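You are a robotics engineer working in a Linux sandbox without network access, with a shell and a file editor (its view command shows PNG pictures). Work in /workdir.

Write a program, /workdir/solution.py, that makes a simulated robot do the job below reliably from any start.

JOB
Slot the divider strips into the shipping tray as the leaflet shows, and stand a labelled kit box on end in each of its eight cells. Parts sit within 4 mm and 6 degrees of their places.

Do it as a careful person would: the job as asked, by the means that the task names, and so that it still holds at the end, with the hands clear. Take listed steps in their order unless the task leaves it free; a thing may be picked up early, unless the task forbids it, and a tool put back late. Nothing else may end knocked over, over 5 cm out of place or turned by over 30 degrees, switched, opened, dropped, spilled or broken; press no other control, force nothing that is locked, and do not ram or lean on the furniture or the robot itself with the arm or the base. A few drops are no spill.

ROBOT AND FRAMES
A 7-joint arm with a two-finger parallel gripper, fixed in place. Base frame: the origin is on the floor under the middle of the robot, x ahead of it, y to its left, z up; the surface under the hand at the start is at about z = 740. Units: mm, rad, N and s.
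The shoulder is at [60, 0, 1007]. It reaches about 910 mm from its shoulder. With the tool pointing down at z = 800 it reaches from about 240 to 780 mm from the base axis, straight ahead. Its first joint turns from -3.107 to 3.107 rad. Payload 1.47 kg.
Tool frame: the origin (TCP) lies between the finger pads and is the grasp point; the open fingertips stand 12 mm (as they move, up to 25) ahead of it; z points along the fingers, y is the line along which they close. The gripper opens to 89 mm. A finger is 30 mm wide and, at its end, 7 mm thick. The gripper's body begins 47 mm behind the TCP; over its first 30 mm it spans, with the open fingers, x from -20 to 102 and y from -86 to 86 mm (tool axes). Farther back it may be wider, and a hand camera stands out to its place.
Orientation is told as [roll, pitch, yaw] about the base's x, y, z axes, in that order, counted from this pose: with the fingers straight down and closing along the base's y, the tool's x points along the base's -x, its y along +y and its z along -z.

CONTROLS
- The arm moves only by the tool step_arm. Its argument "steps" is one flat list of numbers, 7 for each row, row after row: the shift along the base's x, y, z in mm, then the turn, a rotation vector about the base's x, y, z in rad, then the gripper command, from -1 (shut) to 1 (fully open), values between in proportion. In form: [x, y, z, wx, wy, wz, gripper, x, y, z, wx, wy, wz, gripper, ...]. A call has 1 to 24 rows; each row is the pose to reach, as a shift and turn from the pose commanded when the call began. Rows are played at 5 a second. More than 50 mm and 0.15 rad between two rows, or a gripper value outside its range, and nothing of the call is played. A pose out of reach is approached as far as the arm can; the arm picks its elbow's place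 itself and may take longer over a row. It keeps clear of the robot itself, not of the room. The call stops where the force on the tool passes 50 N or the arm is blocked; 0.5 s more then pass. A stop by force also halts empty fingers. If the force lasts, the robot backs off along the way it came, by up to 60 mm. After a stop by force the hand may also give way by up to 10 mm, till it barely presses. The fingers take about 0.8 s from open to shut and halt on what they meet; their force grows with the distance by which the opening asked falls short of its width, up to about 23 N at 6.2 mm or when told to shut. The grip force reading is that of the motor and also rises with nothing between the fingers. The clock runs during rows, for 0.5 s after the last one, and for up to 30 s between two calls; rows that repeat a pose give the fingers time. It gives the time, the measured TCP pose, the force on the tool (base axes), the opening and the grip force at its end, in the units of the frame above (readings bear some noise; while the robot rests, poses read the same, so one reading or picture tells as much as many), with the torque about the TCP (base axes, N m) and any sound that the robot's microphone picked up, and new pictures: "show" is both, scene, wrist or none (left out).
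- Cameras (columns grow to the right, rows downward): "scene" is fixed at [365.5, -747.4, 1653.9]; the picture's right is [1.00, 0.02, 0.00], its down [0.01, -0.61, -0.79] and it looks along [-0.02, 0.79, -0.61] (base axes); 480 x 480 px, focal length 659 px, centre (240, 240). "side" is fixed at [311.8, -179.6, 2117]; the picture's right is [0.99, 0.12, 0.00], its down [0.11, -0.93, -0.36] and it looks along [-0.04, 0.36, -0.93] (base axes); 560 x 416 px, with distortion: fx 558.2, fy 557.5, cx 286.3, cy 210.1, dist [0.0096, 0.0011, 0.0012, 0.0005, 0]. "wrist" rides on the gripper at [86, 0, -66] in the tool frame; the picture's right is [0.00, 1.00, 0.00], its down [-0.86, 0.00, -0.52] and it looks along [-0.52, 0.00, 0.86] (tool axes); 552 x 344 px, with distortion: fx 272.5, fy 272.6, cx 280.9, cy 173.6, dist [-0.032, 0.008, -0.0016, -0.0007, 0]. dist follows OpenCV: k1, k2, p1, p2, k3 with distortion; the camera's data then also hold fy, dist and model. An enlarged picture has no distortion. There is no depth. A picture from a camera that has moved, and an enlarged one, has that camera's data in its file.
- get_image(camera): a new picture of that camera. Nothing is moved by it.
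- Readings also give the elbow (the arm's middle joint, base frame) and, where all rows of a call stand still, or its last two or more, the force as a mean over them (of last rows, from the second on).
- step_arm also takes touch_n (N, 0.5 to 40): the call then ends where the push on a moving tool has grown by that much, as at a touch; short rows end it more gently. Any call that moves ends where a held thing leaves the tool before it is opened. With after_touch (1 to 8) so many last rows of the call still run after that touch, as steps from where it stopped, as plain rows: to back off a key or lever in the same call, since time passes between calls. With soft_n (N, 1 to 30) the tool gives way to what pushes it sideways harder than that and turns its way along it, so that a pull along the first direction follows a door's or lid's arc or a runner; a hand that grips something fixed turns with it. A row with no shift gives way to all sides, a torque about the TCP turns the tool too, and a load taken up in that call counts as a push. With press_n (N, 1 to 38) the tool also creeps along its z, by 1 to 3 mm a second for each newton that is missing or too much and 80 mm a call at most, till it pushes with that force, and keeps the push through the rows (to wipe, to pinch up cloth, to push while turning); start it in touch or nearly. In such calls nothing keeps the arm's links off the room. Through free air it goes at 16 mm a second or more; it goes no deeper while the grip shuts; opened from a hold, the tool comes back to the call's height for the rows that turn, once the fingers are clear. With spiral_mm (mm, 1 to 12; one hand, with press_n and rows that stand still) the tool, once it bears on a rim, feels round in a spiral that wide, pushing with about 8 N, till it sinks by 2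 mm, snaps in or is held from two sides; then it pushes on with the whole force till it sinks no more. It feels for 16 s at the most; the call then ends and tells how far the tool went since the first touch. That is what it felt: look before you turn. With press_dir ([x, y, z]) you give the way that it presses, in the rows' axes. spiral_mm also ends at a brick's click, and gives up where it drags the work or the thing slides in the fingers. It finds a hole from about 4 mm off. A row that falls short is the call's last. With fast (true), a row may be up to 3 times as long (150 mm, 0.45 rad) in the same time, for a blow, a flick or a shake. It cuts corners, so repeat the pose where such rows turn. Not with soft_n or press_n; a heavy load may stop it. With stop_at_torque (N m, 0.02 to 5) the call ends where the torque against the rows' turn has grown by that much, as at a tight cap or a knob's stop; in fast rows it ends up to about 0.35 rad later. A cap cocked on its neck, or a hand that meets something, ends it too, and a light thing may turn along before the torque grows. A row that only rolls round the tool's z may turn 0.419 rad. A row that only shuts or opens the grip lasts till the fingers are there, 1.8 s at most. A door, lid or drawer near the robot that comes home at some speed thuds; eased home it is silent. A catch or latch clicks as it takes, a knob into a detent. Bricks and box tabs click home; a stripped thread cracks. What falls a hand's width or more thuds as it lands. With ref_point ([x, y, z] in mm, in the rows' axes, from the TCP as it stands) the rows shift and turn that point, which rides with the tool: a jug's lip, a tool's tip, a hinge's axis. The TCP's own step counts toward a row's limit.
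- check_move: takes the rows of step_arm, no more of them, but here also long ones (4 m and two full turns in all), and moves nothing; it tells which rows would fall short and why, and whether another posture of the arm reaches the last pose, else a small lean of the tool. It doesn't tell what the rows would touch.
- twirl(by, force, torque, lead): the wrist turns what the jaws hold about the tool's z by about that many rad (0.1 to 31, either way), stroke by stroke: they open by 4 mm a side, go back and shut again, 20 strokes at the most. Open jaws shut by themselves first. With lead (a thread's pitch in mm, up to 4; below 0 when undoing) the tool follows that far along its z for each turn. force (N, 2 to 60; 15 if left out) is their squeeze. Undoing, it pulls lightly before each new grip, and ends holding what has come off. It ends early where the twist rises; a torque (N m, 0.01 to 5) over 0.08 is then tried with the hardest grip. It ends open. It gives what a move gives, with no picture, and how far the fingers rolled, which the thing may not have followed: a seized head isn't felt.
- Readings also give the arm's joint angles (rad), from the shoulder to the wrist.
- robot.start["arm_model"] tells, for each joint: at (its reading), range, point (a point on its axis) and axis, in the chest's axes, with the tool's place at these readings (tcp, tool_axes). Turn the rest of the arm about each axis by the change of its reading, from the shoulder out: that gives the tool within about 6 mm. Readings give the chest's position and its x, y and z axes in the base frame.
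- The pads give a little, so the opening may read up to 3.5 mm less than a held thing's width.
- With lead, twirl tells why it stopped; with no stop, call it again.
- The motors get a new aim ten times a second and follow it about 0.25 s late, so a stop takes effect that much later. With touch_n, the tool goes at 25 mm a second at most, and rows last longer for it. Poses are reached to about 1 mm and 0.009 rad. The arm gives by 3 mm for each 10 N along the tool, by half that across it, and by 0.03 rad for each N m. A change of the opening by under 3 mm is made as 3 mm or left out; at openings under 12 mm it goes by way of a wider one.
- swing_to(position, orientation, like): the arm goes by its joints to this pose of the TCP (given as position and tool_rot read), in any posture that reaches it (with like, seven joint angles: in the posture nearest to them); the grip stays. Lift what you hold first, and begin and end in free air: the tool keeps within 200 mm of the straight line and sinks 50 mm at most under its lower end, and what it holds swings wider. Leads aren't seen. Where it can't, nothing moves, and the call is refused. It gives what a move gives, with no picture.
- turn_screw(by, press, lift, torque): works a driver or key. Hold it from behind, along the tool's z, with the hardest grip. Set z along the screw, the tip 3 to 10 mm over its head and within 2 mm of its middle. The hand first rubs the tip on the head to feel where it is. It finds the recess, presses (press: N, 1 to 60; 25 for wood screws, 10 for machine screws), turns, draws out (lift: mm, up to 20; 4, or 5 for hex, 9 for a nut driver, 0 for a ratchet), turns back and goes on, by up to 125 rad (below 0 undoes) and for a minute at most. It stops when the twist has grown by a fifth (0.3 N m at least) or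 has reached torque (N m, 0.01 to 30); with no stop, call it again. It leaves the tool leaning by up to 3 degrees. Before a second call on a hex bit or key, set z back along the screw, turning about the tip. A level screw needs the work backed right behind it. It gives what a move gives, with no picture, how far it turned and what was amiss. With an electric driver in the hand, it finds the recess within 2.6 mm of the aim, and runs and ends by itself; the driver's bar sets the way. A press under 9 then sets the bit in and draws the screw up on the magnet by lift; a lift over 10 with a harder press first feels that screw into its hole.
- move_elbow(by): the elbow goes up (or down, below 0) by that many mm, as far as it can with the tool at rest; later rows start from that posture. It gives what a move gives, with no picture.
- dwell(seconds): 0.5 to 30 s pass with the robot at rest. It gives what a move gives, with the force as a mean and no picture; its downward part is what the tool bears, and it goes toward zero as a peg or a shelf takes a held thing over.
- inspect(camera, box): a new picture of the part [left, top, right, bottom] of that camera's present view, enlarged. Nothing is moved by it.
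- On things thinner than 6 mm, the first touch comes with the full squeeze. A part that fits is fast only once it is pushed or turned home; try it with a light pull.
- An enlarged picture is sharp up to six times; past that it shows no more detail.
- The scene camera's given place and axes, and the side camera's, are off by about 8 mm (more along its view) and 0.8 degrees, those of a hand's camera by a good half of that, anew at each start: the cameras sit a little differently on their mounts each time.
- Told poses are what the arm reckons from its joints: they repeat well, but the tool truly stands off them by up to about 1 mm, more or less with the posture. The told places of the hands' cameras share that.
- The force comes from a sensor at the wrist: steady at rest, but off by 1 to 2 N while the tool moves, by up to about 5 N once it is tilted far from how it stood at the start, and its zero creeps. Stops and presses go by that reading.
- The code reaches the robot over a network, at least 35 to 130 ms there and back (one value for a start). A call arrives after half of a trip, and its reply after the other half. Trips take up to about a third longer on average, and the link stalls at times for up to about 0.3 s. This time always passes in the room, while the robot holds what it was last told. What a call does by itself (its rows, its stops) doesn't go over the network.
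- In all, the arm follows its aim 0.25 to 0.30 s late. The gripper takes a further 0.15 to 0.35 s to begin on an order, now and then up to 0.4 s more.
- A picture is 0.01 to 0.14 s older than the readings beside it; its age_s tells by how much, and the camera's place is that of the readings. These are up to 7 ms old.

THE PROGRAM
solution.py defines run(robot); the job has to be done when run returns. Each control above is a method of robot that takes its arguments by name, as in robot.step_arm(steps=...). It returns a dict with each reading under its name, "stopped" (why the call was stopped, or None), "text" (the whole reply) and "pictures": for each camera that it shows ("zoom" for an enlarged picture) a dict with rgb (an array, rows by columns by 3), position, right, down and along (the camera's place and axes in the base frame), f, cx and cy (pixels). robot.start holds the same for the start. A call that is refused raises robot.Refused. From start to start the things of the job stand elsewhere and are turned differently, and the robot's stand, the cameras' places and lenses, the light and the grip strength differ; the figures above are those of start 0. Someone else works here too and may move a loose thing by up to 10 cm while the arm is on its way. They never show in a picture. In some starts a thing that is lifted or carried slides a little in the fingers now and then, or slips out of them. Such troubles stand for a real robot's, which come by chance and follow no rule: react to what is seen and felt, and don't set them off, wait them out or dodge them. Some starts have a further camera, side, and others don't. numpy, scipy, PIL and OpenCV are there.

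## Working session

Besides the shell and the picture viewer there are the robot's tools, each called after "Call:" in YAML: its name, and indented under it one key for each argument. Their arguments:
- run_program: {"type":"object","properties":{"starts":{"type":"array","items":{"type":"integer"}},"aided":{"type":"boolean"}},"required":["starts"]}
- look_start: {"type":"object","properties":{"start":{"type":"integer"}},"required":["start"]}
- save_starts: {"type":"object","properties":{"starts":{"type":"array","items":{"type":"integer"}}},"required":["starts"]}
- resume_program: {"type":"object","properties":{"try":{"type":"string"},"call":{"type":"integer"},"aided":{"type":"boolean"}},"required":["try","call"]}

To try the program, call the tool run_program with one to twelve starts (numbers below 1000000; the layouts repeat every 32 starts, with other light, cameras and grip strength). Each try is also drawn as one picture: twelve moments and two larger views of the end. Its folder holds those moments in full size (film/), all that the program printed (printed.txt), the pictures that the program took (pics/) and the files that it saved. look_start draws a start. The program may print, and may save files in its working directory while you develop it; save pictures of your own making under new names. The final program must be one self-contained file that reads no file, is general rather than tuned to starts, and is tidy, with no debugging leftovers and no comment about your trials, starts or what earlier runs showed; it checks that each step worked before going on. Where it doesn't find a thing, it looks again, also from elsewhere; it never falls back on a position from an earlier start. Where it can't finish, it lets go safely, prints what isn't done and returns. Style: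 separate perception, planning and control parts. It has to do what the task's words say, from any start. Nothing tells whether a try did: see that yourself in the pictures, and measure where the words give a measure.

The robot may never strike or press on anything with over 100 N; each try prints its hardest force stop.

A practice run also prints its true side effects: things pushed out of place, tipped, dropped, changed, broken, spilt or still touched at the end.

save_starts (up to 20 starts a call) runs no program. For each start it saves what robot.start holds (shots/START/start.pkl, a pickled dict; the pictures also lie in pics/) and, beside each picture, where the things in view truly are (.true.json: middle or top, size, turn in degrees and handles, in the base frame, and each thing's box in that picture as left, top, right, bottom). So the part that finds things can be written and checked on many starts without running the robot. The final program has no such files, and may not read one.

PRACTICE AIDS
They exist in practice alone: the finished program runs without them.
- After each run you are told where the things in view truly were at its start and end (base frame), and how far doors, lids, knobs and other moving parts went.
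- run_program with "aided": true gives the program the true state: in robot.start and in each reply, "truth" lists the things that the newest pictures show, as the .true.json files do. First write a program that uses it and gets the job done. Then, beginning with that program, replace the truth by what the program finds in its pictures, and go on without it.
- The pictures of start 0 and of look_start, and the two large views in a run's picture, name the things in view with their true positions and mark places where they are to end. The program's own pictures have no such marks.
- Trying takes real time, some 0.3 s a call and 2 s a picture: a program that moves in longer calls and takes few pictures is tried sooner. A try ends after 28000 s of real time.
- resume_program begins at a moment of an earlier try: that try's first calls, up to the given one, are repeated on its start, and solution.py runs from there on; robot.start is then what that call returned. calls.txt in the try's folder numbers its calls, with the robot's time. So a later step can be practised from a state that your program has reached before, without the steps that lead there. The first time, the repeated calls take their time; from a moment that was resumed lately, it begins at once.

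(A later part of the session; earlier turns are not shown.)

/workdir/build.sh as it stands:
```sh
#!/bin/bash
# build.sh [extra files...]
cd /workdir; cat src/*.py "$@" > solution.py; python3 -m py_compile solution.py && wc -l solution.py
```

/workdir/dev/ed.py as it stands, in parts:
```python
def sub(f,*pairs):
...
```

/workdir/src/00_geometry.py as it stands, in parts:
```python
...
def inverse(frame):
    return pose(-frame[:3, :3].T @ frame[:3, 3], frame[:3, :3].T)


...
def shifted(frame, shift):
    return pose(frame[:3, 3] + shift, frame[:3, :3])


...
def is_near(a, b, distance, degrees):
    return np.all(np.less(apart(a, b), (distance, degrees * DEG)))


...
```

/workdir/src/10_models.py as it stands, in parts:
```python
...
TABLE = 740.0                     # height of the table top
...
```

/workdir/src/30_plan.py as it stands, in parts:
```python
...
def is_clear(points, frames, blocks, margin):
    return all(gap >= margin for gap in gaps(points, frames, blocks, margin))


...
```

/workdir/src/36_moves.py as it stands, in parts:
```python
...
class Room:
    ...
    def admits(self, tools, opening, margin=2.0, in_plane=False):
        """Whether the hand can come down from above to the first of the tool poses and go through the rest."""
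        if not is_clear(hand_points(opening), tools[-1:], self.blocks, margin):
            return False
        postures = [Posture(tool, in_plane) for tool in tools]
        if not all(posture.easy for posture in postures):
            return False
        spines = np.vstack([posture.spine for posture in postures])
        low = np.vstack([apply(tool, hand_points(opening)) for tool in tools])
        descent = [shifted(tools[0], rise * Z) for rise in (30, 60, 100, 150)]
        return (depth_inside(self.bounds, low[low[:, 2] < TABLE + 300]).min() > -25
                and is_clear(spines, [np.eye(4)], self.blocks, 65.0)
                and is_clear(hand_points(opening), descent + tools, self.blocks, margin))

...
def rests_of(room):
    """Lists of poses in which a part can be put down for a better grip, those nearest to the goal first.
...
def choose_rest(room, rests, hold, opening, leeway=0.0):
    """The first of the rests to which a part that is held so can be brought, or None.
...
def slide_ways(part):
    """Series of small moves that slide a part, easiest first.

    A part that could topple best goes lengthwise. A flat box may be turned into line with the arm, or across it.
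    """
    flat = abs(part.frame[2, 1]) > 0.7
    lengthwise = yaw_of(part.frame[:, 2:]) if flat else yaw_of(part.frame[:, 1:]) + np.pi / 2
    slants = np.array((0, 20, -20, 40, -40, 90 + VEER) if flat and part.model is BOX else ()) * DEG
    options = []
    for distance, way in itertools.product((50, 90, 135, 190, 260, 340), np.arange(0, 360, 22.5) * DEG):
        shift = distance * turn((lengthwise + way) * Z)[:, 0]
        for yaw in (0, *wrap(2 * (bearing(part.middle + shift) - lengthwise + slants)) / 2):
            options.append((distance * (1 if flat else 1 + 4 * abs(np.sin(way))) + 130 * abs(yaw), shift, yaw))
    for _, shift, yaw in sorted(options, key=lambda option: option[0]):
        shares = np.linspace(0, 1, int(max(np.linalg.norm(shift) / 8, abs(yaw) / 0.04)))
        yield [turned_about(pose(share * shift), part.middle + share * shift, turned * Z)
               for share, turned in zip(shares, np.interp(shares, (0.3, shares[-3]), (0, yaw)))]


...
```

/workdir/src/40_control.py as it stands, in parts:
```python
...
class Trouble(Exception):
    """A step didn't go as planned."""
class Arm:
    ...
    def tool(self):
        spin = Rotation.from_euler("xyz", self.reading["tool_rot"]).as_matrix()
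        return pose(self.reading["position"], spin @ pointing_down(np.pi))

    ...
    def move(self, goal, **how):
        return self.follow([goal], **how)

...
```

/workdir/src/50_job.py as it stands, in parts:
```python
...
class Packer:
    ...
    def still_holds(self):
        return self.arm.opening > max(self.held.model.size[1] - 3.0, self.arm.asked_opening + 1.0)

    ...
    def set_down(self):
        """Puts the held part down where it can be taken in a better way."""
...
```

```bash
cd /workdir && sed -n 1,400p src/50_job.py
```

```text
# ======================================================================================
# The job
# ======================================================================================

class Packer:
    """Fills the tray's places one by one, and takes stock anew whenever a step goes amiss."""

    MOVES = 14   # how many moves may be spent on one place

    def __init__(self, robot):
        self.arm = Arm(robot)
        self.cameras = Cameras(robot, self.arm)
        overview = self.cameras.first["scene"]
        self.work_bearing = bearing(overview.on_level(overview.centre, TABLE))
        self.scene = None
        self.stale = True     # whether things may have moved since they were last seen
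        self.upset = None     # where a part last fell or was pushed
        self.held, self.hold = None, None   # the part in the fingers, and its pose in the tool frame

    # ---- getting about and looking ----

    def travel(self, goal, margin=20.0):
        """Goes to a tool pose on a route that is clear of all that is known."""
        points = [hand_points(int(max(self.arm.opening, self.arm.asked_opening)))]
        if self.held:
            points.append(apply(self.hold, self.held.model.skin))
        if max(lean_of(self.arm.tool), lean_of(goal)) > 50 * DEG:
            points.append(Block(pose(LAST_JOINT), (100, 100, 50)).skin(25.0))
        blocks = self.scene.blocks(but=self.held) if self.scene else []
        legs = plan_route(self.arm.tool, goal, np.vstack(points), blocks, margin)
        if not legs:
            raise Trouble("there is no clear route")
        for leg in legs:
            if not is_near(self.arm.tool, leg[-1], 1.5, 0.6):
                self.arm.follow(leg, speed=140.0 if self.held else 230.0)
                if lean_of(goal) > 35 * DEG:
                    self.arm.raise_elbow()

    def look_at(self, point, twisted=90, pitch=0.3, distance=300.0):
        """A view of a point from high enough to be clear of the leaflet."""
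        self.travel(view_pose(self.cameras.on_tool, point, distance, twisted * DEG, pitch))
        return self.cameras.near()

    def look_along(self, reach, half_angle, twisted=90):
        """Views along an arc over the table."""
        leftmost = min(self.work_bearing + half_angle * DEG, MAST_BEARING - 8 * DEG * (reach > 600))
        angles = np.linspace(self.work_bearing - half_angle * DEG, leftmost, 7)
        if bearing(self.arm.tool[:3, 3]) > self.work_bearing:
            angles = angles[::-1]
        return [self.look_at(polar(angle, reach, TABLE + 110), twisted) for angle in angles]

    def look_around(self, point):
        """Views of one spot from all sides."""
        spot = polar(min(bearing(point), MAST_BEARING - 10 * DEG), np.clip(radius(point), 400, 720), TABLE + 80)
        return [self.look_at(spot, twisted, pitch) for twisted, pitch in ((140, 0.0), (90, 0.5), (0, 0.0), (-90, -0.2))]

    def straighten_arm(self):
        self.arm.asked_opening = FULL_OPENING
        with contextlib.suppress(Trouble):
            self.arm.follow(way_up(self.arm.tool, TABLE + 370))
        if self.arm.tool[2, 3] < TABLE + 320:
            self.arm.swing(way_up(self.arm.tool, TABLE + 370)[-1])
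        self.arm.swing(pose(polar(self.work_bearing, 450, TABLE + 370), pointing_down(self.work_bearing + 90 * DEG)))

    def calibrate(self, views):
        """Finds the tray, and from more views of it how the camera sits on the hand."""
        fits = [fit for view in views for fit in find_resting([view], TRAY, pose(TABLE * Z), 3)]
        fits = [fit_pose([fit.matches[0][0]], TRAY, fit.frame, freedom((8, 8, 18), (0, 0, 1)), grain=2.0)
                for fit in fits if fit.matches]
        best = max(fits, key=lambda fit: fit.merit, default=None)
        trace("first tray", None, best)
        if not best or not best.holds(0.4, 9.0):
            raise Trouble("the tray wasn't found")
        tray = best.frame
        views += self.look_around(tray[:3, 3])
        for _ in range(2):
            result = calibrate_mount(views, tray)
            if not result:
                raise Trouble("the tray wasn't seen well enough")
            self.cameras.mount, tray = result
        trace(f"mount {self.cameras.mount[:3, 3]} {rotvec_of(self.cameras.mount) / DEG} tray {tray[:3, 3]}", None)
        self.scene = Scene(facing_the_robot(tray))

    def find_tray(self, views):
        if self.scene:
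            return self.scene.find_tray(views + self.cameras.fixed(self.scene.tray.middle))
        with contextlib.suppress(Trouble):
            self.calibrate(views)
        return self.scene is not None

    def take_stock(self):
        """Looks the table over; where things are missing, looks again from other places."""
        self.straighten_arm()
        before = self.scene.loose if self.scene else None
        views = [] if self.upset is None else self.look_around(self.upset)
        for reach, half_angle, twisted in ((560, 60, 90), (700, 50, 90), (420, 80, 60)):
            views += self.look_along(reach, half_angle, twisted)
            if not self.find_tray(views):
                continue
            scene, cameras = self.scene, self.cameras
            self.stale, self.work_bearing = False, bearing(scene.tray.middle)
            scene.survey(views, before)
            if cameras.offset is None:
                cameras.offset = calibrate_fixed([cameras.afar(scene.tray.middle, span) for span in (1100, 440)],
                                                 [scene.tray, *scene.others()])
            trace("stock " + str([(t.model.name[:5], *np.round(t.middle[:2]).tolist(), round(tilt_of(t.frame) / DEG)) for t in self.scene.others()]), None)
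            if LEAFLET in scene.fixtures and not any(map(scene.lacking, (WHITE, BEIGE, BOX))):
                return
        if self.stale:
            raise Trouble("the tray wasn't found")

    # ---- taking a part and putting it down ----

    def reach_for(self, part, grip):
        """Brings the fingers to either side of a part's faces."""
        arm, scene = self.arm, self.scene
        if part.upright:
            arm.asked_opening = 70
            self.travel(raised(part.frame @ grip.tool, 70 if part.model is BOX else 115), margin=12.0)
            view = self.cameras.near()
            if not scene.confirm(part, [view], on_the_level(part.frame, 9, 4)) or scene.gone(view, but=part):
                raise Trouble(f"the {part.model.name} or a part near it isn't where it was")
            arm.asked_opening = grip.opening
            arm.follow(sweep(arm.tool, within_reach(part.frame @ grip.approach[0])), speed=120.0)
        else:
            arm.asked_opening = grip.opening
            self.travel(part.frame @ grip.approach[0], margin=12.0)
        if arm.move(part.frame @ grip.tool, touch=4.0):
            raise Trouble(f"the fingers met something on their way to the {part.model.name}")
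        if part.upright and not scene.confirm(part, [self.cameras.near()], freedom((6, 3, 1), (0.5, 0.5, 2)), 0.35):
            raise Trouble(f"the {part.model.name} isn't between the fingers")

    def straddle(self, strip, grip):
        """Brings the fingers to the long edges of a flat strip; where it lies on something, feels for that first."""
        arm = self.arm
        arm.asked_opening = FULL_OPENING
        self.travel(raised(strip.frame @ grip.approach[0], 40), margin=12.0)
        if not self.scene.confirm(strip, [self.cameras.near()], on_the_level(strip.frame, 9, 4)):
            raise Trouble(f"the {strip.model.name} isn't where it was")
        above, *steps = strip.frame @ grip.approach
        arm.move(above, speed=100.0)
        flush = grip.depth < strip.model.size[1]
        if flush:
            arm.move(shifted(steps[0], 8 * Z), touch=4.0)
            arm.move(shifted(steps[0], -7 * Z), speed=8.0, touch=2.0)
            arm.press(3.0, rows=3)
            lift = max(arm.tool[2, 3] + 2 - steps[0][2, 3], -4.0)
            steps = [shifted(step, lift * Z) for step in steps]
        elif arm.move(steps[0], touch=3.0):
            raise Trouble(f"the fingers met something on their way to the {strip.model.name}")
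        arm.follow(steps, speed=5.0, touch=9.0)
        if apart(arm.tool, steps[-1])[1] > 1.5 * DEG:
            raise Trouble(f"the fingers didn't get past the {strip.model.name}")
        if flush:
            arm.press(2.0)
        strip.frame = arm.tool @ grip.hold

    def pick(self, part, grip):
        arm = self.arm
        width = part.model.size[2 if grip.depth else 1]
        (self.straddle if grip.depth else self.reach_for)(part, grip)
        arm.grip(width - 3 if grip.depth else 0)
        if not -2.0 < arm.opening - width < 6.0:
            raise Trouble(f"the fingers didn't close on the {part.model.name}")
        self.held, self.hold = part, inverse(arm.tool) @ part.frame
        arm.move(raised(arm.tool, 12 if part.model is BOX and part.upright else 24), speed=50.0)
        skew = 0 if grip.depth else abs(grip.tool[1, 2]) / DEG
        self.measure_hold(self.cameras.both(part.middle), roll=4 + skew)

    def still_holds(self):
        return self.arm.opening > max(self.held.model.size[1] - 3.0, self.arm.asked_opening + 1.0)

    def measure_hold(self, views, roll=1.0):
        """Finds how the part now sits in the fingers; it may have slid or turned between the pads.

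        Tells whether the views were good enough for that.
        """
        part = self.held
        if not self.still_holds():
            raise Trouble(f"the {part.model.name} slipped out of the fingers")
        part.frame = self.arm.tool @ self.hold
        pads = inverse(self.hold) @ PADS
        near = fit_pose(views, part.model, part.frame, freedom((3, 1.4, 3), (roll, 1.5, 0.7), pads))
        rough = search_pose(views, part.model, part.frame, freedom((12, 0, 14), (roll, 14, 0), pads), 2.5)
        far = fit_pose(views, part.model, rough, freedom((3, 1.4, 6), (1, 1.5, 0.7), pads))
        trace("hold", part, near, far)
        fit = far if far.count > 1.05 * near.count else near
        if fit.holds(0.35, 1.4):
            part.frame, self.hold = fit.frame, inverse(self.arm.tool) @ fit.frame
        return part.frame is fit.frame

    def carry_low(self):
        way = low_way(self.scene, self.held, self.arm.tool)
        if len(way) > 1:
            self.arm.follow(way, speed=140.0)

    def let_go(self, gap=5.5):
        self.arm.grip(np.clip(self.arm.opening + gap, 16, FULL_OPENING))
        self.held = None
        self.arm.move(within_reach(shifted(self.arm.tool, way_out(self.arm.tool))), speed=50.0)

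    def set_down(self):
        """Puts the held part down where it can be taken in a better way."""
        part, arm, room = self.held, self.arm, Room(self.scene, self.held)
        opening = min(round(arm.opening) + 11, FULL_OPENING)
        rest = choose_rest(room, itertools.chain.from_iterable(rests_of(room)), self.hold, opening, leeway=5.0)
        if rest is None:
            raise Trouble(f"there is no room to put the {part.model.name} down")
        trace(f"rest {rest[:3, 3]} tilt {tilt_of(rest) / DEG:.0f} lean {lean_of(rest @ inverse(self.hold)) / DEG:.0f}", None)
        self.travel(shifted(rest, 16 * Z) @ inverse(self.hold), margin=10.0)
        self.measure_hold(self.cameras.both(Thing(part.model, rest).middle), roll=4.0)
        if not arm.move(shifted(rest, 6 * Z) @ inverse(self.hold), touch=4.0):
            arm.move(shifted(rest, -2 * Z) @ inverse(self.hold), speed=10.0, touch=2.5)
        part.frame = rest
        self.let_go(gap=11.0)
        self.upset = part.middle
        if not self.scene.confirm(part, self.cameras.both(part.middle), on_the_level(rest, 12, 6)):
            raise Trouble(f"the {part.model.name} wasn't seen where it was put down")

    # ---- parts that the hand can't get at ----

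    def roll(self, move):
        """Tips a flat box onto its side."""
        arm, across = self.arm, move.hinge[:3, 1]
        arm.asked_opening = FULL_OPENING
        self.travel(shifted(move.tool, 6 * across + 50 * Z), margin=12.0)
        if not self.scene.confirm(move.part, [self.cameras.near()], on_the_level(move.part.frame, 3, 2), 0.4):
            raise Trouble("the fallen box isn't where it was")
        arm.swing(arm.tool)
        if arm.move(shifted(move.tool, 6 * across + 3 * Z), touch=4.0):
            raise Trouble("the fingers met something on their way to the fallen box")
        arm.move(shifted(move.tool, 3 * Z - across), touch=4.0)
        path = [shifted(arm.tool, -push * across) for push in range(1, 8)]
        move = Roll(move.part, shifted(move.hinge, -8 * across), path[-1])
        arm.press(11.0, path + [rolled(move, angle) for angle in np.arange(1.9, 25, 1.9)], rows=0)
        for _ in range(6):
            done = apart(move.tool, arm.tool)[1] / DEG
            drift = arm.tool[:3, 3] - rolled(move, done)[:3, 3]
            trace(f"roll {done:.0f} drift {drift} joints {np.round(np.degrees(arm.reading['joint angles']))}", None)
            if done > 75 or done < 60 and drift[2] < -11:
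                break
            with contextlib.suppress(Trouble):
                arm.raise_elbow()
                angles = np.arange(done + 1.7, 80, 1.7)[:12]
                arm.press(13.0, [shifted(rolled(move, angle), drift) for angle in angles], rows=0)
        arm.move(within_reach(shifted(arm.tool, 12 * Z - 25 * (done > 60) * across)), speed=30.0)

    def drag(self, path, opening):
        """Sets the fingertips on a part at the path's first pose and draws it along."""
        self.arm.grip(opening)
        self.arm.move(shifted(path[0], 10 * Z), touch=4.0)
        if not self.arm.move(shifted(path[0], -12 * Z), speed=10.0, touch=3.0):
            raise Trouble("the fingers didn't come down on the part")
        start = self.arm.tool[2, 3] - path[0][2, 3]
        self.arm.press(5.0, [shifted(tool, start * Z) for tool in (*path[1:], path[-1])])
        self.arm.move(raised(self.arm.tool, 20), speed=50.0)

    def slide(self, move):
        self.travel(shifted(move.path[0], 40 * Z), margin=12.0)
        self.drag(move.path, move.opening)

    # ---- putting it in its place ----

    def tool_for(self, place, offset):
        """The tool pose that has the held part at an offset (tray's axes) from its place."""
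        tray = self.scene.tray.frame
        frame, _ = placing_pose(place.model, tray @ place.frame, self.hold, tray)
        return shifted(frame, tray[:3, :3] @ offset) @ inverse(self.hold)

    def sight_tray(self, views):
        return self.scene.confirm(self.scene.tray, views, on_the_level(self.scene.tray.frame, 6, 2), support=0.55)

    def follow_tray(self):
        """Looks for the tray round where it was, with the part still in the fingers."""
        views = []
        for twisted in (90, 0, -90)[::1 if twist(self.arm.tool) > 0 else -1]:
            heading = bearing(self.scene.tray.middle) + twisted * DEG
            tool = pose(np.r_[self.scene.tray.middle[:2], TABLE + 400], pointing_down(heading)) @ pose(70 * X)
            self.travel(within_reach(tool))
            views.append(self.cameras.near())
            views[-1].screens.append(self.held.model.hull.at(self.arm.tool @ self.hold))
        self.held.frame = self.arm.tool @ self.hold
        if not self.scene.find_tray(views):
            raise Trouble("the tray isn't where it was")

    def line_up(self, place, height):
        """Measures the hold and the tray and brings the part over its place; tells whether the tray was there."""
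        for _ in range(3):
            views = self.cameras.both((self.scene.tray.middle + self.arm.tool[:3, 3] - 50 * Z) / 2)
            if not self.measure_hold(views):
                raise Trouble(f"the {place.model.name} wasn't made out in the fingers")
            if not self.sight_tray(views):
                return False
            goal = within_reach(self.tool_for(place, np.r_[release_offset(self.scene, place, self.hold)[:2], height]))
            distance, angle = apart(self.arm.tool, goal)
            close = distance < 4 and angle < 1.5 * DEG
            if not close and self.arm.move(goal, touch=5.0):
                return False
            self.arm.settle(goal)
            if close:
                break
        return True

    def insert(self, place):
        entry, clear = entry_height(self.scene, place)
        offset = release_offset(self.scene, place, self.hold)
        for nudge in ((0, 0), (0, 0), (0, 0), (1.2, 0), (-1.2, 0), (0, 1.2), (0, -1.2)):
            self.travel(within_reach(self.tool_for(place, (clear + 22) * Z)))
            if not self.line_up(place, clear + 22):
                self.follow_tray()
                continue
            if self.arm.move(self.tool_for(place, np.r_[offset[:2], entry + 5]), touch=5.0):
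                continue
            if not self.line_up(place, entry + 5):
                continue
            aside = release_offset(self.scene, place, self.hold) + place.frame[:3, :2] @ nudge
            self.arm.settle(self.tool_for(place, np.r_[aside[:2], entry + 5]))
            self.arm.move(self.tool_for(place, aside), touch=6.0)
            left = (self.arm.tool @ self.hold)[2, 3] - self.scene.target(place)[2, 3]
            trace(f"left {left:.1f}", None)
            if left < (bite_of(BOX, self.hold) + 10 if place.model is BOX else 5):
                self.scene.loose.remove(self.held)
                self.scene.mark(place, seated=True)
                self.let_go()
                return
        raise Trouble(f"the {place.model.name} didn't go into its place")

    def measure_at(self, place):
        """Looks from above and from the front how a part sits in its place."""
        arm, scene = self.arm, self.scene
        arm.asked_opening = FULL_OPENING
        if np.linalg.norm(arm.tool[:2, 3] - scene.target(place)[:2, 3]) > 80:
            tools = [frame @ pose(axes=pointing_down(0)) for frame in like_poses(TRAY, scene.target(place))]
            self.travel(raised(min(tools, key=lambda tool: abs(twist(tool))), 250))
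        arm.move(raised(arm.tool, TABLE + 240 + 20 * (place.model is BOX) - arm.tool[2, 3]))
        views = [self.cameras.near()]
        aside = arm.tool[:3, 1] * np.sign(arm.tool[:3, 1] @ (SHOULDER - arm.tool[:3, 3]))
        arm.move(within_reach(shifted(arm.tool, 70 * aside + 10 * Z)))
        views += self.cameras.both(scene.tray.middle)
        if arm.askew:
            arm.swing(arm.tool)
        scene.confirm(scene.tray, views, on_the_level(scene.tray.frame, 6, 2), support=0.4)
        return scene.fit_at(place, views)

    def centre(self, box, shift):
        """Slides a box lengthwise within its cell."""
        length = shift @ box[:3, 0]
        start = pose(apply(box, -25 * np.sign(length) * X + (BOX.size[2] + fingertips(0)) * Z), self.arm.tool[:3, :3])
        self.arm.asked_opening = 0
        self.arm.move(shifted(start, 25 * Z))
        self.drag([shifted(start, share * (length + 1.5 * np.sign(length)) * box[:3, 0]) for share in (0, 0.5, 1)], 0)

    def check(self, place):
        """Makes sure that the part sits in its place, a box near the middle of its cell."""
        fit = self.measure_at(place)
        for _ in range(3 * (place.model is BOX)):
            shift = self.scene.miss(place, fit)
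            if not (fit.holds() and 2.6 < np.linalg.norm(shift[:2]) < 7 and abs(shift @ fit.frame[:3, 0]) > 1):
                break
            self.centre(fit.frame, shift)
            fit = self.measure_at(place)
        if not self.scene.is_seated(place, fit):
            self.scene.mark(place, seated=False)
            self.upset = self.scene.target(place)[:3, 3]
            raise Trouble(f"the {place.model.name} doesn't sit in its place")

    # ---- the whole job ----

    def make(self, move, place):
        """Carries out a move toward filling a place."""
        trace(f"--- place {PLACES.index(place)} {type(move).__name__} {move.part.middle} tilt {tilt_of(move.part.frame) / DEG:.0f}" + (f" cost {move.grip.cost:.0f} open {move.grip.opening} depth {move.grip.depth} lean {lean_of(move.part.frame @ move.grip.tool) / DEG:.0f}" if isinstance(move, Take) else ""), None)
        if not isinstance(move, Take):
            self.stale, self.upset = True, move.part.middle
            (self.roll if isinstance(move, Roll) else self.slide)(move)
            return
        stood = move.part.upright
        self.pick(*move)
        if not fit_for_tray(place.model, self.hold):
            self.set_down()
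            return
        if stood and place.model is BOX:
            self.carry_low()
        self.insert(place)

    def free_hand(self):
        """After trouble: puts down what the fingers hold, and takes them off what they touch."""
        arm = self.arm
        if self.held and self.still_holds():
            with contextlib.suppress(Trouble):
                self.set_down()
        if self.held:
            self.upset = arm.tool[:3, 3]
            self.scene.loose = [part for part in self.scene.loose if part is not self.held]
            if self.still_holds():
                arm.move(shifted(arm.tool, (TABLE + 40 - arm.tool[2, 3]) * Z), touch=4.0)
        if self.held or arm.tool[2, 3] < TABLE + 200:
            self.let_go()

    def fill(self, place):
        """Tells whether the place could be filled."""
```

```bash
cd /workdir && sed -n 401,900p src/50_job.py
```

```text
        tried, stumped = [], 0
        for _ in range(self.MOVES):
            try:
                if self.stale:
                    self.free_hand()
                    self.take_stock()
                if place in self.scene.seated:
                    self.check(place)
                    return True
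                move = next_move(self.scene, place, tried)
                if not move:
                    stumped += 1
                    raise Trouble(f"no {place.model.name} is there to be taken")
                tried.append((type(move), move.part.frame))
                self.make(move, place)
            except Trouble as trouble:
                print(f"Looking again: {trouble}.")
                self.stale = True
                if stumped > 1:
                    break
        return False

    def pack(self):
        """Fills the places in their order and takes the hand away; gives the places that stay empty."""
        all(map(self.fill, PLACES))
        for step in (self.free_hand, self.straighten_arm):
            with contextlib.suppress(Trouble):
                step()
        return [place for place in PLACES if not self.scene or place not in self.scene.seated]


def run(robot):
    empty = collections.Counter(place.model.name for place in Packer(robot).pack())
    if empty:
        print("Not done. Still to go into the tray: " + ", ".join(f"{count} x {name}" for name, count in empty.items()))
    else:
        print("The four strips and the eight boxes are in the tray.")
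```

```bash
cd /workdir && cat src/27_scene.py; cat dev/ed.py dev/exp9.py dev/exp10.py dev/drop.py dev/harness.py dev/trace.py dev/brief2.sh
```

```text
# ======================================================================================
# Perception: what stands where
# ======================================================================================

def facing_the_robot(tray):
    """Of the tray's two like poses, the one whose front (-y) is toward the robot."""
    return tray if tray[:3, 1] @ (tray[:3, 3] - SHOULDER) > 0 else tray @ HALF_TURN


def like_poses(model, frame):
    """The poses that are as good as this one: a strip may be turned end for end."""
    return [frame] if model is BOX else [frame, frame @ HALF_TURN]


def is_like(thing, other):
    """Whether two things are of one kind and at about one pose."""
    return thing.model is other.model and any(is_near(frame, other.frame, 8, 6)
                                              for frame in like_poses(thing.model, thing.frame))


def is_notched(views, frame, blocks):
    """Whether a strip's top edge is broken by slots, as the white one's is."""
    along = np.add.outer((-PITCH, 0, PITCH), np.arange(-16, 16.1, 0.5))
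    points = apply(frame, along[..., None] * X + WHITE.size[2] * Z)
    lines = np.vstack([sample(view.channel(GREY), view.project(points)[0])[view.sees(points, blocks).all(axis=1)]
                       for view in views])
    dips = ndimage.uniform_filter1d(lines, 9, axis=1).min(axis=1) / np.percentile(lines, 70, axis=1)
    trace(f"notch {np.median(dips):.2f}", None)
    return len(dips) > 0 and np.median(dips) < 0.83


def apart_from_each_other(fits, count, support):
    """The things of the best fits, no two of them in one place."""
    things = []
    for fit in sorted(fits, key=lambda fit: -fit.merit):
        thing = Thing(fit.model, fit.frame)
        if fit.holds(support) and not any(thing.overlaps(other) for other in things):
            things.append(thing)
    return things[:count]


class Scene:
    """The tray, the parts seated in it, the loose parts, and the things to keep clear of."""

    def __init__(self, tray):
        self.tray = Thing(TRAY, tray)
        self.seated = []     # the places that are filled
        self.loose = []
        self.fixtures = {}   # the leaflet and the strip holder, by model
        self.table = None    # the outline of as much of the table top as was seen

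    def target(self, place):
        return self.tray.frame @ place.frame

    def others(self, but=None):
        return [thing for thing in (*self.loose, *self.fixtures.values()) if thing is not but]

    def mark(self, place, seated):
        self.seated = [other for other in self.seated if other is not place] + [place] * seated
        self.tray.model = tray_model(self.seated)

    def blocks(self, but=None):
        """Everything solid, less one thing."""
        tray = [] if but is self.tray else [block.at(self.tray.frame) for block in self.tray.model.opaque]
        return tray + [thing.block for thing in self.others(but)]

    def lacking(self, model):
        """How many parts of this kind are neither seated nor in sight."""
        known = sum(thing.model is model for thing in (*self.seated, *self.loose))
        return sum(place.model is model for place in PLACES) - known

    def confirm(self, thing, views, ways, support=0.5):
        """Tells whether a thing is near where it is thought to be, and corrects its pose if so."""
        fit = fit_pose(views, thing.model, thing.frame, ways, self.blocks(but=thing))
        trace("confirm", thing, fit)
        if fit.holds(support):
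            thing.frame = fit.frame
        return fit.holds(support)

    def gone(self, view, but=None):
        """The loose parts that the view should show and doesn't."""
        missed = []
        for part in self.loose:
            blocks = self.blocks(but=part)
            top = apply(part.frame, part.model.points[seen_from_above(part.model, part.frame, part.model.points)])
            if part is not but and view.sees(top, blocks).mean() > 0.7:
                fit = fit_pose([view], part.model, part.frame, on_the_level(part.frame, 4, 2), blocks)
                trace("gone?", part, fit)
                missed += [part] * (fit.support < 0.33)
        return missed

    def find_tray(self, views):
        """Finds the tray anew, with what is seated in it."""
        old = self.tray.frame
        blocks = [thing.block for thing in self.others()]
        guesses = [min(like_poses(TRAY, rough.frame), key=lambda frame: apart(frame, old)[1])
                   for rough in find_resting(views, TRAY, pose(TABLE * Z), 6, blocks)]
        fit = max((fit_pose(views, self.tray.model, guess, on_the_level(guess, 6, 2), blocks)
                   for guess in (old, *guesses)), key=lambda fit: fit.merit)
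        trace("find tray", self.tray, fit)
        if fit.holds() and fit.count > 80:
            self.tray.frame = fit.frame
        return self.tray.frame is fit.frame

    def find_table(self, views):
        """Takes for the table what has the colour that is seen round the tray."""
        ticks = np.arange(-750, 751, 10.0)
        cells = self.tray.frame[:3, 3] + np.stack(np.meshgrid(ticks, ticks, 0), axis=-1)[:, :, 0]
        hues = np.array([unit(sample(view.rgb, view.project(cells)[0])) for view in views])
        seen = np.array([view.sees(cells, self.blocks()) for view in views])
        gap = self.tray.block.distance(cells)
        alike = np.linalg.norm(hues - np.median(hues[seen & (gap > 5) & (gap < 60)], axis=0), axis=-1) < 0.07
        patches = ndimage.label(ndimage.binary_opening(2 * np.sum(alike & seen, axis=0) > seen.sum(axis=0)))[0]
        bare = np.isin(patches, patches[(gap < 60) & (patches > 0)])
        feet = np.vstack([thing.block.corners() for thing in (self.tray, *self.loose) if thing.upright])
        self.table = ConvexHull(np.vstack([cells[bare], feet[feet[:, 2] < TABLE + 3]])[:, :2])

    def find_fixture(self, model, views):
        """Printed lines and slots can be taken for a thing's ends, so poses along the best ones are tried too."""
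        old = self.fixtures.get(model)
        blocks = self.blocks(but=old)
        fits = find_resting(views, model, pose(TABLE * Z), 16, blocks, self._off([self.tray]))
        shifts = np.array([pose(shift * X) for shift in np.arange(-0.6 * model.size[0], 0.6 * model.size[0], 3)])
        for rough in filter(None, [*fits[:2], old]):
            fits += [fit_pose(views, model, guess, on_the_level(guess, 8, 4), blocks, 2.0)
                     for guess in best_guesses(views, model, rough.frame @ shifts, np.arange(len(model.points)), 2)]
        fit = max((fit for fit in fits if fit.holds(0.6, 5.0)), key=lambda fit: fit.merit, default=None)
        trace("fixture", None, fit)
        if fit:
            self.fixtures[model] = Thing(model, fit.frame)

    @staticmethod
    def _off(things):
        """A test for points that are neither in nor under the things."""
        return lambda points: ~np.any([thing.block.hides(points, thing.middle + 1e5 * Z)
                                       | thing.block.hides(points, thing.middle - 1e5 * Z) for thing in things], axis=0)

    def _standing_boxes(self, views):
        fits = find_resting(views, BOX, pose(TABLE * Z), 8 + 4 * self.lacking(BOX), self.blocks(),
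                            self._off([self.tray, *self.others()]))
        return apart_from_each_other(fits, self.lacking(BOX), 0.45)

    def _standing_strips(self, views):
        wanted = self._off([self.tray, *self.others(but=self.fixtures.get(HOLDER))])
        fits = [fit for model in (WHITE, BEIGE) if self.lacking(model)
                for fit in find_resting(views, model, pose((TABLE + FLOOR) * Z), 30, self.blocks(), wanted)]
        strips = apart_from_each_other(fits, self.lacking(WHITE) + self.lacking(BEIGE), 0.5)
        for strip in strips:
            strip.model = WHITE if is_notched(views, strip.frame, self.blocks()) else BEIGE
            if self.lacking(strip.model) and self.confirm(strip, views, freedom((18, 2, 0), (0, 0, 1))):
                yield strip

    def _is_new(self, fit, support=0.3):
        """Whether a fit shows a part that isn't known yet."""
        part = Thing(fit.model, fit.frame)
        if not fit.holds(support) or any(part.overlaps(other, gap=-1.0) for other in self.loose):
            return False
        points = apply(fit.frame, fit.model.points[np.concatenate([match[1] for match in fit.matches])])
        known = [Thing(place.model, self.target(place)) for place in self.seated] + self.others()
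        return np.mean(np.any([thing.block.distance(points) < 2 for thing in known], axis=0)) < 0.5

    def _add(self, fit, support=0.55):
        """Takes up a part that was fitted in any attitude, if the fit is good."""
        good = self._is_new(fit, support)
        trace(f"add {good}", None, fit)
        if good:
            self.loose.append(Thing(fit.model, fit.frame))
        return good

    def _find_standing(self, views):
        """Finds the things outside the tray, all of which stand upright."""
        self.loose = []
        self.fixtures.pop(HOLDER, None)
        self.find_fixture(LEAFLET, views)
        if self.lacking(BOX):
            self.loose += self._standing_boxes(views)
        for strip in self._standing_strips(views):
            self.loose.append(strip)
        self.find_fixture(HOLDER, views)

    def _find_again(self, views, before):
        """Looks for the parts that are still missing near where they were before; they may be partly hidden."""
        for old in sorted(before, key=lambda part: -part.middle[2]):
            if self.lacking(old.model) and not any(old.overlaps(part, gap=-1.0) for part in self.loose):
                rough = search_pose(views, old.model, old.frame, on_the_level(old.frame, 20, 6), 3.0, self.blocks())
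                self._add(fit_freely(views, old.model, rough, self.blocks(), 3, 1), 0.5 if old.model is BOX else 0.6)

    def _find_fallen(self, views, before):
        """Looks closer at the standing parts that are not where they were before, and for the rest in any attitude."""
        for part in [part for part in self.loose if not any(is_like(part, old) for old in before)]:
            self.loose.remove(part)
            self._add(right_way_up(views, part.model, part.frame, self.blocks()))
        self._find_again(views, before)
        for model, support in ((WHITE, 0.68), (BEIGE, 0.68), (BOX, 0.55)):
            while self.lacking(model) and self._add(find_lying(views, model, self.blocks(), self._is_new), support):
                self._find_again(views, before)

    def survey(self, views, before):
        """Finds everything but the tray anew. `before` lists the loose parts as they were last known, if they were."""
        for place in PLACES:
            if place not in self.seated and self.is_seated(place, self.fit_at(place, views)):
                self.mark(place, seated=True)
        self._find_standing(views)
        if before is not None:
            self._find_fallen(views, before)
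        self.find_table(views)

    def fit_at(self, place, views):
        """Fits a part where it should sit in the tray, or somewhat above."""
        target = Thing(place.model, self.target(place))
        blocks = [block for block in self.blocks() if np.any(block.half != target.block.half)
                  or np.linalg.norm(block.frame[:3, 3] - target.middle) > 15]
        top = pose(Z * place.model.size[2])
        rough = search_pose(views, place.model, target.frame, freedom((8, 8, 10), (0, 0, 2), top), 1.5, blocks)
        fit = refine_pose(views, place.model, rough, freedom((8, 8, 10), (2, 4, 3), top), blocks)
        trace("at place", target, fit)
        return fit

    def miss(self, place, fit):
        """The shift that would bring a part's middle to that of its place."""
        return ((self.target(place) - fit.frame) @ place.model.hull.frame)[:3, 3]

    def is_seated(self, place, fit):
        miss = self.miss(place, fit)
        return (fit.holds() and np.linalg.norm(miss[:2]) < 5.0 and abs(miss[2]) < 3.7
                and apart(fit.frame, self.target(place))[1] < 4.5 * DEG)


def sub(f,*pairs):
    import glob
    f=glob.glob('/workdir/src/'+f+'*')[0] if f[0].isdigit() else f
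    s=open(f).read()
    for a,b in zip(pairs[::2],pairs[1::2]):
        if isinstance(a,tuple):
            i=s.index(a[0]); j=s.index(a[1],i) if a[1] else len(s); s=s[:i]+b+s[j:]
        else:
            assert s.count(a)==1,(f,a,s.count(a)); s=s.replace(a,b)
    open(f,'w').write(s)


def experiment(p, rec):
    """Goes on until no part lies about any more."""
    p.MOVES = globals().get('MOVES', 6)
    for place in PLACES:
        if place in p.scene.seated: continue
        ok = p.fill(place)
        print('FILLED' if ok else 'NOT DONE', PLACES.index(place))
        if not ok or all(t.upright for t in p.scene.loose): break


def experiment(p, rec):
    emulate(p, rec, list(range(4, 11)), salt=3, span=(4.5, 9.5))
    print('NOT DONE' if p.pack() else 'DONE')


def emulate(p, rec, picks, salt=0, span=(2.5, 7.5)):
    """Opens the fingers once in mid-carry, as a stand-in for a slip."""
    rng = np.random.default_rng(int(abs(rec.start['pictures']['scene']['position'][0]) * 1000) + salt)
    which, when = rng.choice(picks), rng.uniform(*span)
    print('DROP plan', which, round(when, 1))
    st = dict(t0=None, done=False)
    plain = p.arm._call
    def call(control, **kw):
        if not p.held: st['t0'] = None
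        elif st['t0'] is None: st['t0'] = p.arm.reading['t']
        if not st['done'] and p.held and len(p.scene.seated) == which and 'steps' in kw:
            rows = np.reshape(kw['steps'], (-1, 7))
            k = int(max(0, (st['t0'] + when - rec.log[-1][2].get('t', p.arm.reading['t'])) / 0.2))
            if k < len(rows) - 2:
                st['done'] = True
                rows = rows[:k + 4]; rows[k:, 6] = 2 * (p.held.model.size[1] + 9) / 89 - 1
                with contextlib.suppress(Trouble): plain(control, **dict(kw, steps=rows.ravel().tolist()))
                with contextlib.suppress(Trouble): plain(control, steps=[0, 0, 0, 0, 0, 0, -1])
                print('DROP at call', len(rec.log) - 1, apply(inverse(p.scene.tray.frame), (p.arm.tool @ p.hold)[:3, 3]))
                raise Trouble('the held thing left the tool (emulated)')
        return plain(control, **kw)
    p.arm._call = call
    return st
def report(p, rec, since):
    T = {}
    for n, k, r in rec.log[since:]:
        for t in r.get('truth', []): T[(t['name'], tuple(np.round(np.array(t['centre']) / 8)))] = t
    back = inverse(p.scene.tray.frame)
    for t in T.values():
        if t['tilt'] > 4 and ('box' in t['name'] or 'divider' in t['name']):
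            near = min(p.scene.loose, key=lambda x: np.linalg.norm(x.middle - t['centre']), default=None)
            print('TRUE', t['name'][:12], 'tray frame', apply(back, t['centre']).round(), 'r', round(radius(t['centre'])), 'tilt', t['tilt'], t['foot_top_z'],
                  'found', near and (near.model.name[:5], (near.middle - t['centre']).round(1), round(tilt_of(near.frame) / DEG), round(np.arcsin(abs(near.frame[2, 1])) / DEG)))


import pickle as _pk, traceback as _tb, time as _tm, copy as _cp
_MODELS = {m.name: m for m in (BOX, WHITE, BEIGE, LEAFLET, HOLDER)}
def _snap(p):
    if p is None or not getattr(p, 'scene', None): return None
    s = p.scene
    return _cp.deepcopy(dict(mount=p.cameras.mount, offset=p.cameras.offset, tray=s.tray.frame, seated=[PLACES.index(x) for x in s.seated],
                loose=[(t.model.name, t.frame) for t in s.loose], fixtures=[(t.model.name, t.frame) for t in s.fixtures.values()],
                table=None if s.table is None else s.table.points[s.table.vertices], upset=p.upset, stale=p.stale, bearing=p.work_bearing, hold=p.hold, asked=p.arm.asked_opening,
                held=s.loose.index(p.held) if p.held in s.loose else None))
def _restore(p, d):
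    p.cameras.mount, p.cameras.offset, p.work_bearing = d['mount'], d['offset'], d['bearing']
    s = p.scene = Scene(d['tray'])
    for k in d['seated']: s.mark(PLACES[k], True)
    s.loose = [Thing(_MODELS[n], f) for n, f in d['loose']]
    s.fixtures = {_MODELS[n]: Thing(_MODELS[n], f) for n, f in d['fixtures']}
    s.table = None if d.get('table') is None else ConvexHull(d['table']); p.upset = d.get('upset'); p.hold = d['hold']; p.arm.asked_opening = d['asked']
    p.held = None if d['held'] is None else s.loose[d['held']]
class _Rec:
    def __init__(s, r):
        s._r = r; s.start = r.start; s.Refused = r.Refused; s.packer = None; s.hook = None; s.truth = []
        s.log = [('start', {}, s._strip(r.start))]
    def _strip(s, rep):
        d = dict(rep); d['pictures'] = {k: {a: b for a, b in v.items() if a != 'rgb'} for k, v in rep.get('pictures', {}).items()}
        return d
    def __getattr__(s, name):
        def call(**kw):
            s.log[-1][2]['state'] = _snap(s.packer)
            if s.hook: kw = s.hook(name, kw)
            rep = getattr(s._r, name)(**kw)
            s.log.append((name, kw, s._strip(rep)))
            if rep.get('truth') and rep.get('pictures'): s.truth = rep['truth']
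            if 'position' in rep and name != 'inspect':
                print('  #%d t%.0f' % (len(s.log) - 1, rep['t']), rep['position'], rep['tool_rot'], rep['contact_force'], rep['opening'], (rep['stopped'] or '')[11:60], *[l for l in rep['text'].split('\n') if l.startswith(('heard', 'out of'))])
            return rep
        return call
def _match(start):
    return RESUME[0], RESUME[1], _pk.load(open(f'/workdir/runs/{RESUME[0]}/log.pkl', 'rb'))
def run(robot):
    rec = _Rec(robot)
    np.set_printoptions(precision=2, suppress=True, linewidth=200)
    g = globals()
    try:
        if robot.start.get('t') != 0:
            folder, call, old = _match(robot.start); print('resumed', folder, call)
            rec.start = _pk.load(open(f'/workdir/runs/{folder}/first.pkl', 'rb'))
            p = Packer(rec)
            rec.log = old[:call + 1]
            for n, k, r in rec.log: r['earlier'] = True
            p.arm.reading = [r for n, k, r in rec.log if n != 'inspect' and 'position' in r][-1]
            _restore(p, old[call][2]['state']); p.stale = old[call][2]['state'].get('stale', p.scene.table is None)
        else:
            p = Packer(rec)
        _pk.dump(rec.start, open('first.pkl', 'wb'))
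        rec.packer = p
        if 'experiment' in g: experiment(p, rec)
        else: print('NOT DONE' if p.pack() else 'DONE')
    except Exception:
        print('CRASH', _tb.format_exc())
    rec.log[-1][2]['state'] = _snap(rec.packer)
    _pk.dump(rec.log, open('log.pkl', 'wb'))
    import resource; print('cpu', _tm.process_time(), 'MB', resource.getrusage(0).ru_maxrss // 1024)
    print(' ' * 3000)


def trace(tag, thing, *fits):
    out = []
    for f in fits:
        if f is None: continue
        d = f.frame if thing is None else inverse(thing.frame) @ f.frame
        out.append('%s s%.2f n%d d%.1f [%s]' % (getattr(f.model, 'name', 'group')[:5], f.support, f.count, f.doubt, ' '.join('%.1f' % v for v in np.r_[d[:3, 3], rotvec_of(d) / DEG])))
    print(tag, ' | '.join(out))
#!/bin/bash
cd /workdir; for a in "$@"; do for d in runs/$a*; do echo "== ${d#runs/}"; grep -nE "^--- |^rest|^roll|blocked|Looking again|DROP|FILLED|DONE|CRASH|heard|Error|Not done" $d/printed.txt | grep -vE "Take .* tilt 0 cost" | sed -E 's/\] \[.*heard/] heard/' | cut -c1-140; done; done
```

```bash
cd /workdir && cat dev/t13.py dev/final.py dev/at.sh; ls runs | tail -30; cut -c1-220 runs/053*/printed.txt | grep -vE '^(hold|confirm|stock)' | tail -40
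```

```text
"""Top view of a logged state, and the planner played on it with ideal outcomes. args: run[:call] ..."""
exec(open('/workdir/dev/off.py').read())
ims=[]
def desc(m):
    if isinstance(m,Take): return f"T{lean_of(m.part.frame @ m.grip.tool) / DEG:.0f}"+(f"d{m.grip.depth}" if m.grip.depth else '')
    return 'R' if isinstance(m,Roll) else f"S{np.linalg.norm(m.path[-1][:3,3]-m.path[0][:3,3]):.0f}"
for a in sys.argv[1:]:
    d,_,k=a.partition(':'); R=Run(d); sc=R.packer(int(k or len(R.log)-1)).scene
    im=np.full((400,400,3),255,np.uint8); P=lambda p:np.int32((np.array(p)[...,:2]*(1,-1)+(250,1000))/3.1)
    cv2.polylines(im,[P(sc.table.points[sc.table.vertices])],True,(0,160,0))
    for b in sc.blocks(): cv2.polylines(im,[cv2.convexHull(P(b.corners()))],True,(0,0,0))
    cv2.circle(im,tuple(map(int,P(SHOULDER))),15,(0,0,0)); out=[]; t0=time.time()
    for place in [p for p in PLACES if p not in sc.seated]:
        tried=[]; ok=False
        for _ in range(12):
            m=next_move(sc,place,tried)
            if not m: break
            part=m.part; tried.append((type(m),part.frame)); out.append(desc(m))
            if isinstance(m,Slide): part.frame=m.path[-1]@inverse(m.path[0])@part.frame
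            elif isinstance(m,Roll): part.frame=shifted(turned_about(part.frame,m.hinge[:3,3],m.hinge[:3,0]*np.pi/2),-14*m.hinge[:3,1])
            elif fit_for_tray(part.model,m.grip.hold): ok=True; sc.loose.remove(part); sc.mark(place,True); out[-1]+='|'; break
            else:
                room=Room(sc,part); part.frame=choose_rest(room,itertools.chain.from_iterable(rests_of(room)),m.grip.hold,m.grip.opening,5.); out[-1]+=f">{lean_of(part.frame@m.grip.tool)/DEG:.0f}"
            cv2.polylines(im,[cv2.convexHull(P(part.block.corners()))],True,(255,0,0))
        if not ok: out.append('FAIL'); break
    print(a,' '.join(out),'%.0fs'%(time.time()-t0))
    cv2.putText(im,a,(5,390),0,.5,(0,0,0)); ims.append(im)
show(ims,3)
exec(open('/workdir/dev/util.py').read())
def plainlog(d): return pickle.load(open(f'/workdir/runs/{d}/log.pkl','rb'))
if __name__=='__main__':
  for d in sys.argv[1:]:
    log=plainlog(d)
    T=[r['truth'] for n,k,r in log if r.get('truth')][-1]
    if d==sys.argv[1]: print(T[0]); print(T[-1]); print([t for t in T if 'box' in t['name']][0])
    tr=[t for t in T if 'tray' in t['name']][0]; F=tpose(tr)
    print(d,' '.join('(%.1f %.1f %.1f)'%tuple(apply(inverse(F),t['centre'])) for t in T if 'box' in t['name'] or 'divider' in t['name']))
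#!/bin/bash
# first call of each unusual move
grep -A1 -E "^--- " /workdir/runs/$1/printed.txt | grep -v "^--$" | paste - - | grep -v "tilt 0 cost" | sed -E 's/(#[0-9]+).*/\1/' | cut -c1-150
031_start47
032_start47
033_start44
034_start45
035_start48
036_start49
037_start45
038_start51
039_start65
040_start67
041_start46
042_start74
043_start71
044_start77
045_start71
046_start80
046_start81
046_start82
046_start83
046_start96
046_start97
046_start98
046_start99
047_start96
048_start96
049_start96
050_start97
051_start96
052_start96
053_start96
  #669 t1281 [124.1, 537.3, 958.8] [0.143, 1.264, 0.435] [1.3, -0.8, 0.8] 42.0 
  #670 t1282 [124.1, 537.4, 959.3] [0.141, 1.264, 0.433] [1.3, -0.9, 0.7] 42.0  out of reach, approached as far as the arm can: row 1
  #671 t1283 [118.0, 526.0, 959.0] [0.004, 1.314, 0.307] [1.4, -0.6, 0.8] 42.0 
  #672 t1284 [117.9, 526.1, 959.1] [0.004, 1.314, 0.307] [1.3, -0.7, 0.8] 42.0  out of reach, approached as far as the arm can: row 1
  #673 t1287 [119.8, 531.6, 843.5] [0.045, 1.297, 0.345] [1.3, -0.9, 0.8] 42.0 
  #674 t1288 [123.9, 537.7, 837.5] [0.103, 1.272, 0.4] [0.7, -1.2, 0.7] 42.0 row 1: the arm was blocked (forearm on something 
Looking again: the arm stopped in row 1: the arm was blocked (forearm on something outside); the commanded pose is now the measured one.
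rest [ 91.8  517.87 740.  ] tilt 0 lean 75 
  #675 t1291 [124.5, 537.8, 959.5] [0.11, 1.271, 0.407] [1.2, -1.0, 0.6] 42.0 
  #676 t1292 [124.5, 537.8, 959.2] [0.11, 1.271, 0.405] [1.1, -1.0, 0.6] 42.0  out of reach, approached as far as the arm can: row 1
  #677 t1293 [117.8, 526.2, 959.5] [-0.023, 1.318, 0.278] [1.3, -0.8, 0.7] 42.0 
  #678 t1294 [117.9, 526.3, 959.5] [-0.024, 1.316, 0.278] [1.2, -1.1, 0.7] 42.0  out of reach, approached as far as the arm can: row 1
  #679 t1297 [118.0, 528.5, 837.5] [0.042, 1.302, 0.341] [1.2, -0.7, 0.6] 42.0 
  #682 t1298 [119.1, 530.7, 834.5] [0.059, 1.297, 0.367] [1.3, -0.8, 0.7] 42.0 
  #683 t1300 [122.7, 535.7, 830.6] [0.107, 1.274, 0.41] [1.1, -0.8, 0.8] 42.0 row 1: the arm was blocked (forearm on something 
Looking again: the arm stopped in row 1: the arm was blocked (forearm on something outside); the commanded pose is now the measured one.
rest [ 91.76 520.39 740.  ] tilt 0 lean 75 
  #684 t1302 [122.6, 535.1, 958.0] [0.105, 1.276, 0.41] [1.1, -1.2, 0.5] 42.0 
  #685 t1304 [118.1, 528.5, 959.5] [-0.007, 1.314, 0.295] [1.1, -0.9, 0.6] 42.0 
  #686 t1306 [118.9, 531.6, 838.4] [0.037, 1.304, 0.332] [0.8, -1.0, 0.8] 42.0 
  #689 t1308 [119.8, 533.3, 834.2] [0.078, 1.299, 0.382] [1.0, -1.0, 0.7] 42.0 
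  #690 t1309 [121.9, 537.5, 830.1] [0.118, 1.281, 0.421] [1.1, -0.9, 0.8] 42.0 row 1: the arm was blocked (forearm on something 
Looking again: the arm stopped in row 1: the arm was blocked (forearm on something outside); the commanded pose is now the measured one.
rest [ 92.89 523.46 740.  ] tilt 0 lean 75 
  #691 t1312 [121.3, 536.7, 958.8] [0.117, 1.281, 0.421] [1.0, -1.0, 0.7] 42.0 
  #692 t1313 [118.8, 531.9, 958.3] [-0.003, 1.313, 0.295] [1.2, -1.0, 0.9] 42.0 
  #693 t1316 [120.0, 534.7, 838.6] [0.028, 1.311, 0.316] [1.3, -1.0, 0.7] 42.0 
  #696 t1317 [122.0, 536.0, 834.2] [0.08, 1.293, 0.375] [1.2, -0.8, 0.7] 42.0 
  #697 t1318 [122.7, 539.4, 830.8] [0.101, 1.281, 0.396] [1.1, -1.0, 0.7] 42.0 row 1: the arm was blocked (forearm on something 
Looking again: the arm stopped in row 1: the arm was blocked (forearm on something outside); the commanded pose is now the measured one.
rest [ 93.62 526.58 740.  ] tilt 0 lean 75 
  #698 t1321 [123.5, 538.9, 959.6] [0.105, 1.283, 0.399] [1.2, -0.9, 0.5] 42.0 
  #699 t1322 [120.1, 534.6, 959.0] [0.001, 1.319, 0.292] [1.3, -1.1, 0.5] 42.0 
  #700 t1325 [120.4, 537.4, 838.1] [0.04, 1.307, 0.328] [1.2, -0.9, 0.7] 42.0 
  #703 t1326 [121.9, 539.4, 834.1] [0.047, 1.293, 0.335] [1.2, -0.9, 0.9] 42.0 
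  #704 t1328 [124.6, 544.3, 830.8] [0.089, 1.276, 0.377] [1.2, -1.1, 0.8] 42.0 row 1: the arm was blocked (forearm on something 
Looking again: the arm stopped in row 1: the arm was blocked (forearm on something outside); the commanded pose is now the measured one.
NOT DONE 11
cpu 157.174650441 MB 872
                                                                                                                                                                                                                            
```

```bash
cd /workdir && cp -r src keep/src_053 && cat > /tmp/e.py <<'EOF'
exec(open('/workdir/dev/ed.py').read())
sub('36', "shares = np.linspace(0, 1, int(max(np.linalg.norm(shift) / 8, abs(yaw) / 0.04)))",
 "shares = np.linspace(0, 1, int(max(np.linalg.norm(shift) / 8, abs(yaw) / 0.04 + 6)))",
 """                and is_clear(spines, [np.eye(4)], self.blocks, 65.0)
""","""                and spines[:, 2].min() > TABLE + 65 and is_clear(spines, [np.eye(4)], self.things, 100.0)
""")
sub('50', """        self.held, self.hold = None, None   # the part in the fingers, and its pose in the tool frame
""", """        self.held = None      # the part in the fingers
        self.hold = None      # its pose in the tool frame
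        self.bad_rests = []   # the poses at which it couldn't be put down
""",
"""        self.held, self.hold = part, inverse(arm.tool) @ part.frame
""","""        self.held, self.hold, self.bad_rests = part, inverse(arm.tool) @ part.frame, []
""",
"""        rest = choose_rest(room, itertools.chain.from_iterable(rests_of(room)), self.hold, opening, leeway=5.0)
        if rest is None:
            raise Trouble(f"there is no room to put the {part.model.name} down")
""","""        rests = (rest for rests in rests_of(room) for rest in rests
                 if not any(is_near(rest, bad, 80, 40) for bad in self.bad_rests))
        rest = choose_rest(room, rests, self.hold, opening, leeway=5.0)
        if rest is None:
            raise Trouble(f"there is no room to put the {part.model.name} down")
        self.bad_rests.append(rest)
""",
"""        if self.held and self.still_holds():
            with contextlib.suppress(Trouble):
                self.set_down()
""","""        for _ in range(3):
            with contextlib.suppress(Trouble):
                if self.held and self.still_holds():
                    self.set_down()
""",
"""            if self.still_holds():
                arm.move(shifted(arm.tool, (TABLE + 40 - arm.tool[2, 3]) * Z), touch=4.0)
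""","""            with contextlib.suppress(Trouble):
                if self.still_holds():
                    arm.move(shifted(arm.tool, (TABLE + 40 - arm.tool[2, 3]) * Z), touch=4.0)
""")
EOF
python3 /tmp/e.py && ./build.sh dev/trace.py && python3 dev/t13.py 046_start96:413 046_start97:427 046_start98:465 029_start71:221 2>&1 | tail -5
```

```text
2262 solution.py
046_start96:413 S183 R T1>0 T15>75 T0| 73s
046_start97:427 S90 S50 FAIL 63s
046_start98:465 S49 R T15>75 T0| 11s
029_start71:221 T0| T0| T0| T0| T0| T12| T30>60 T0| 13s
```

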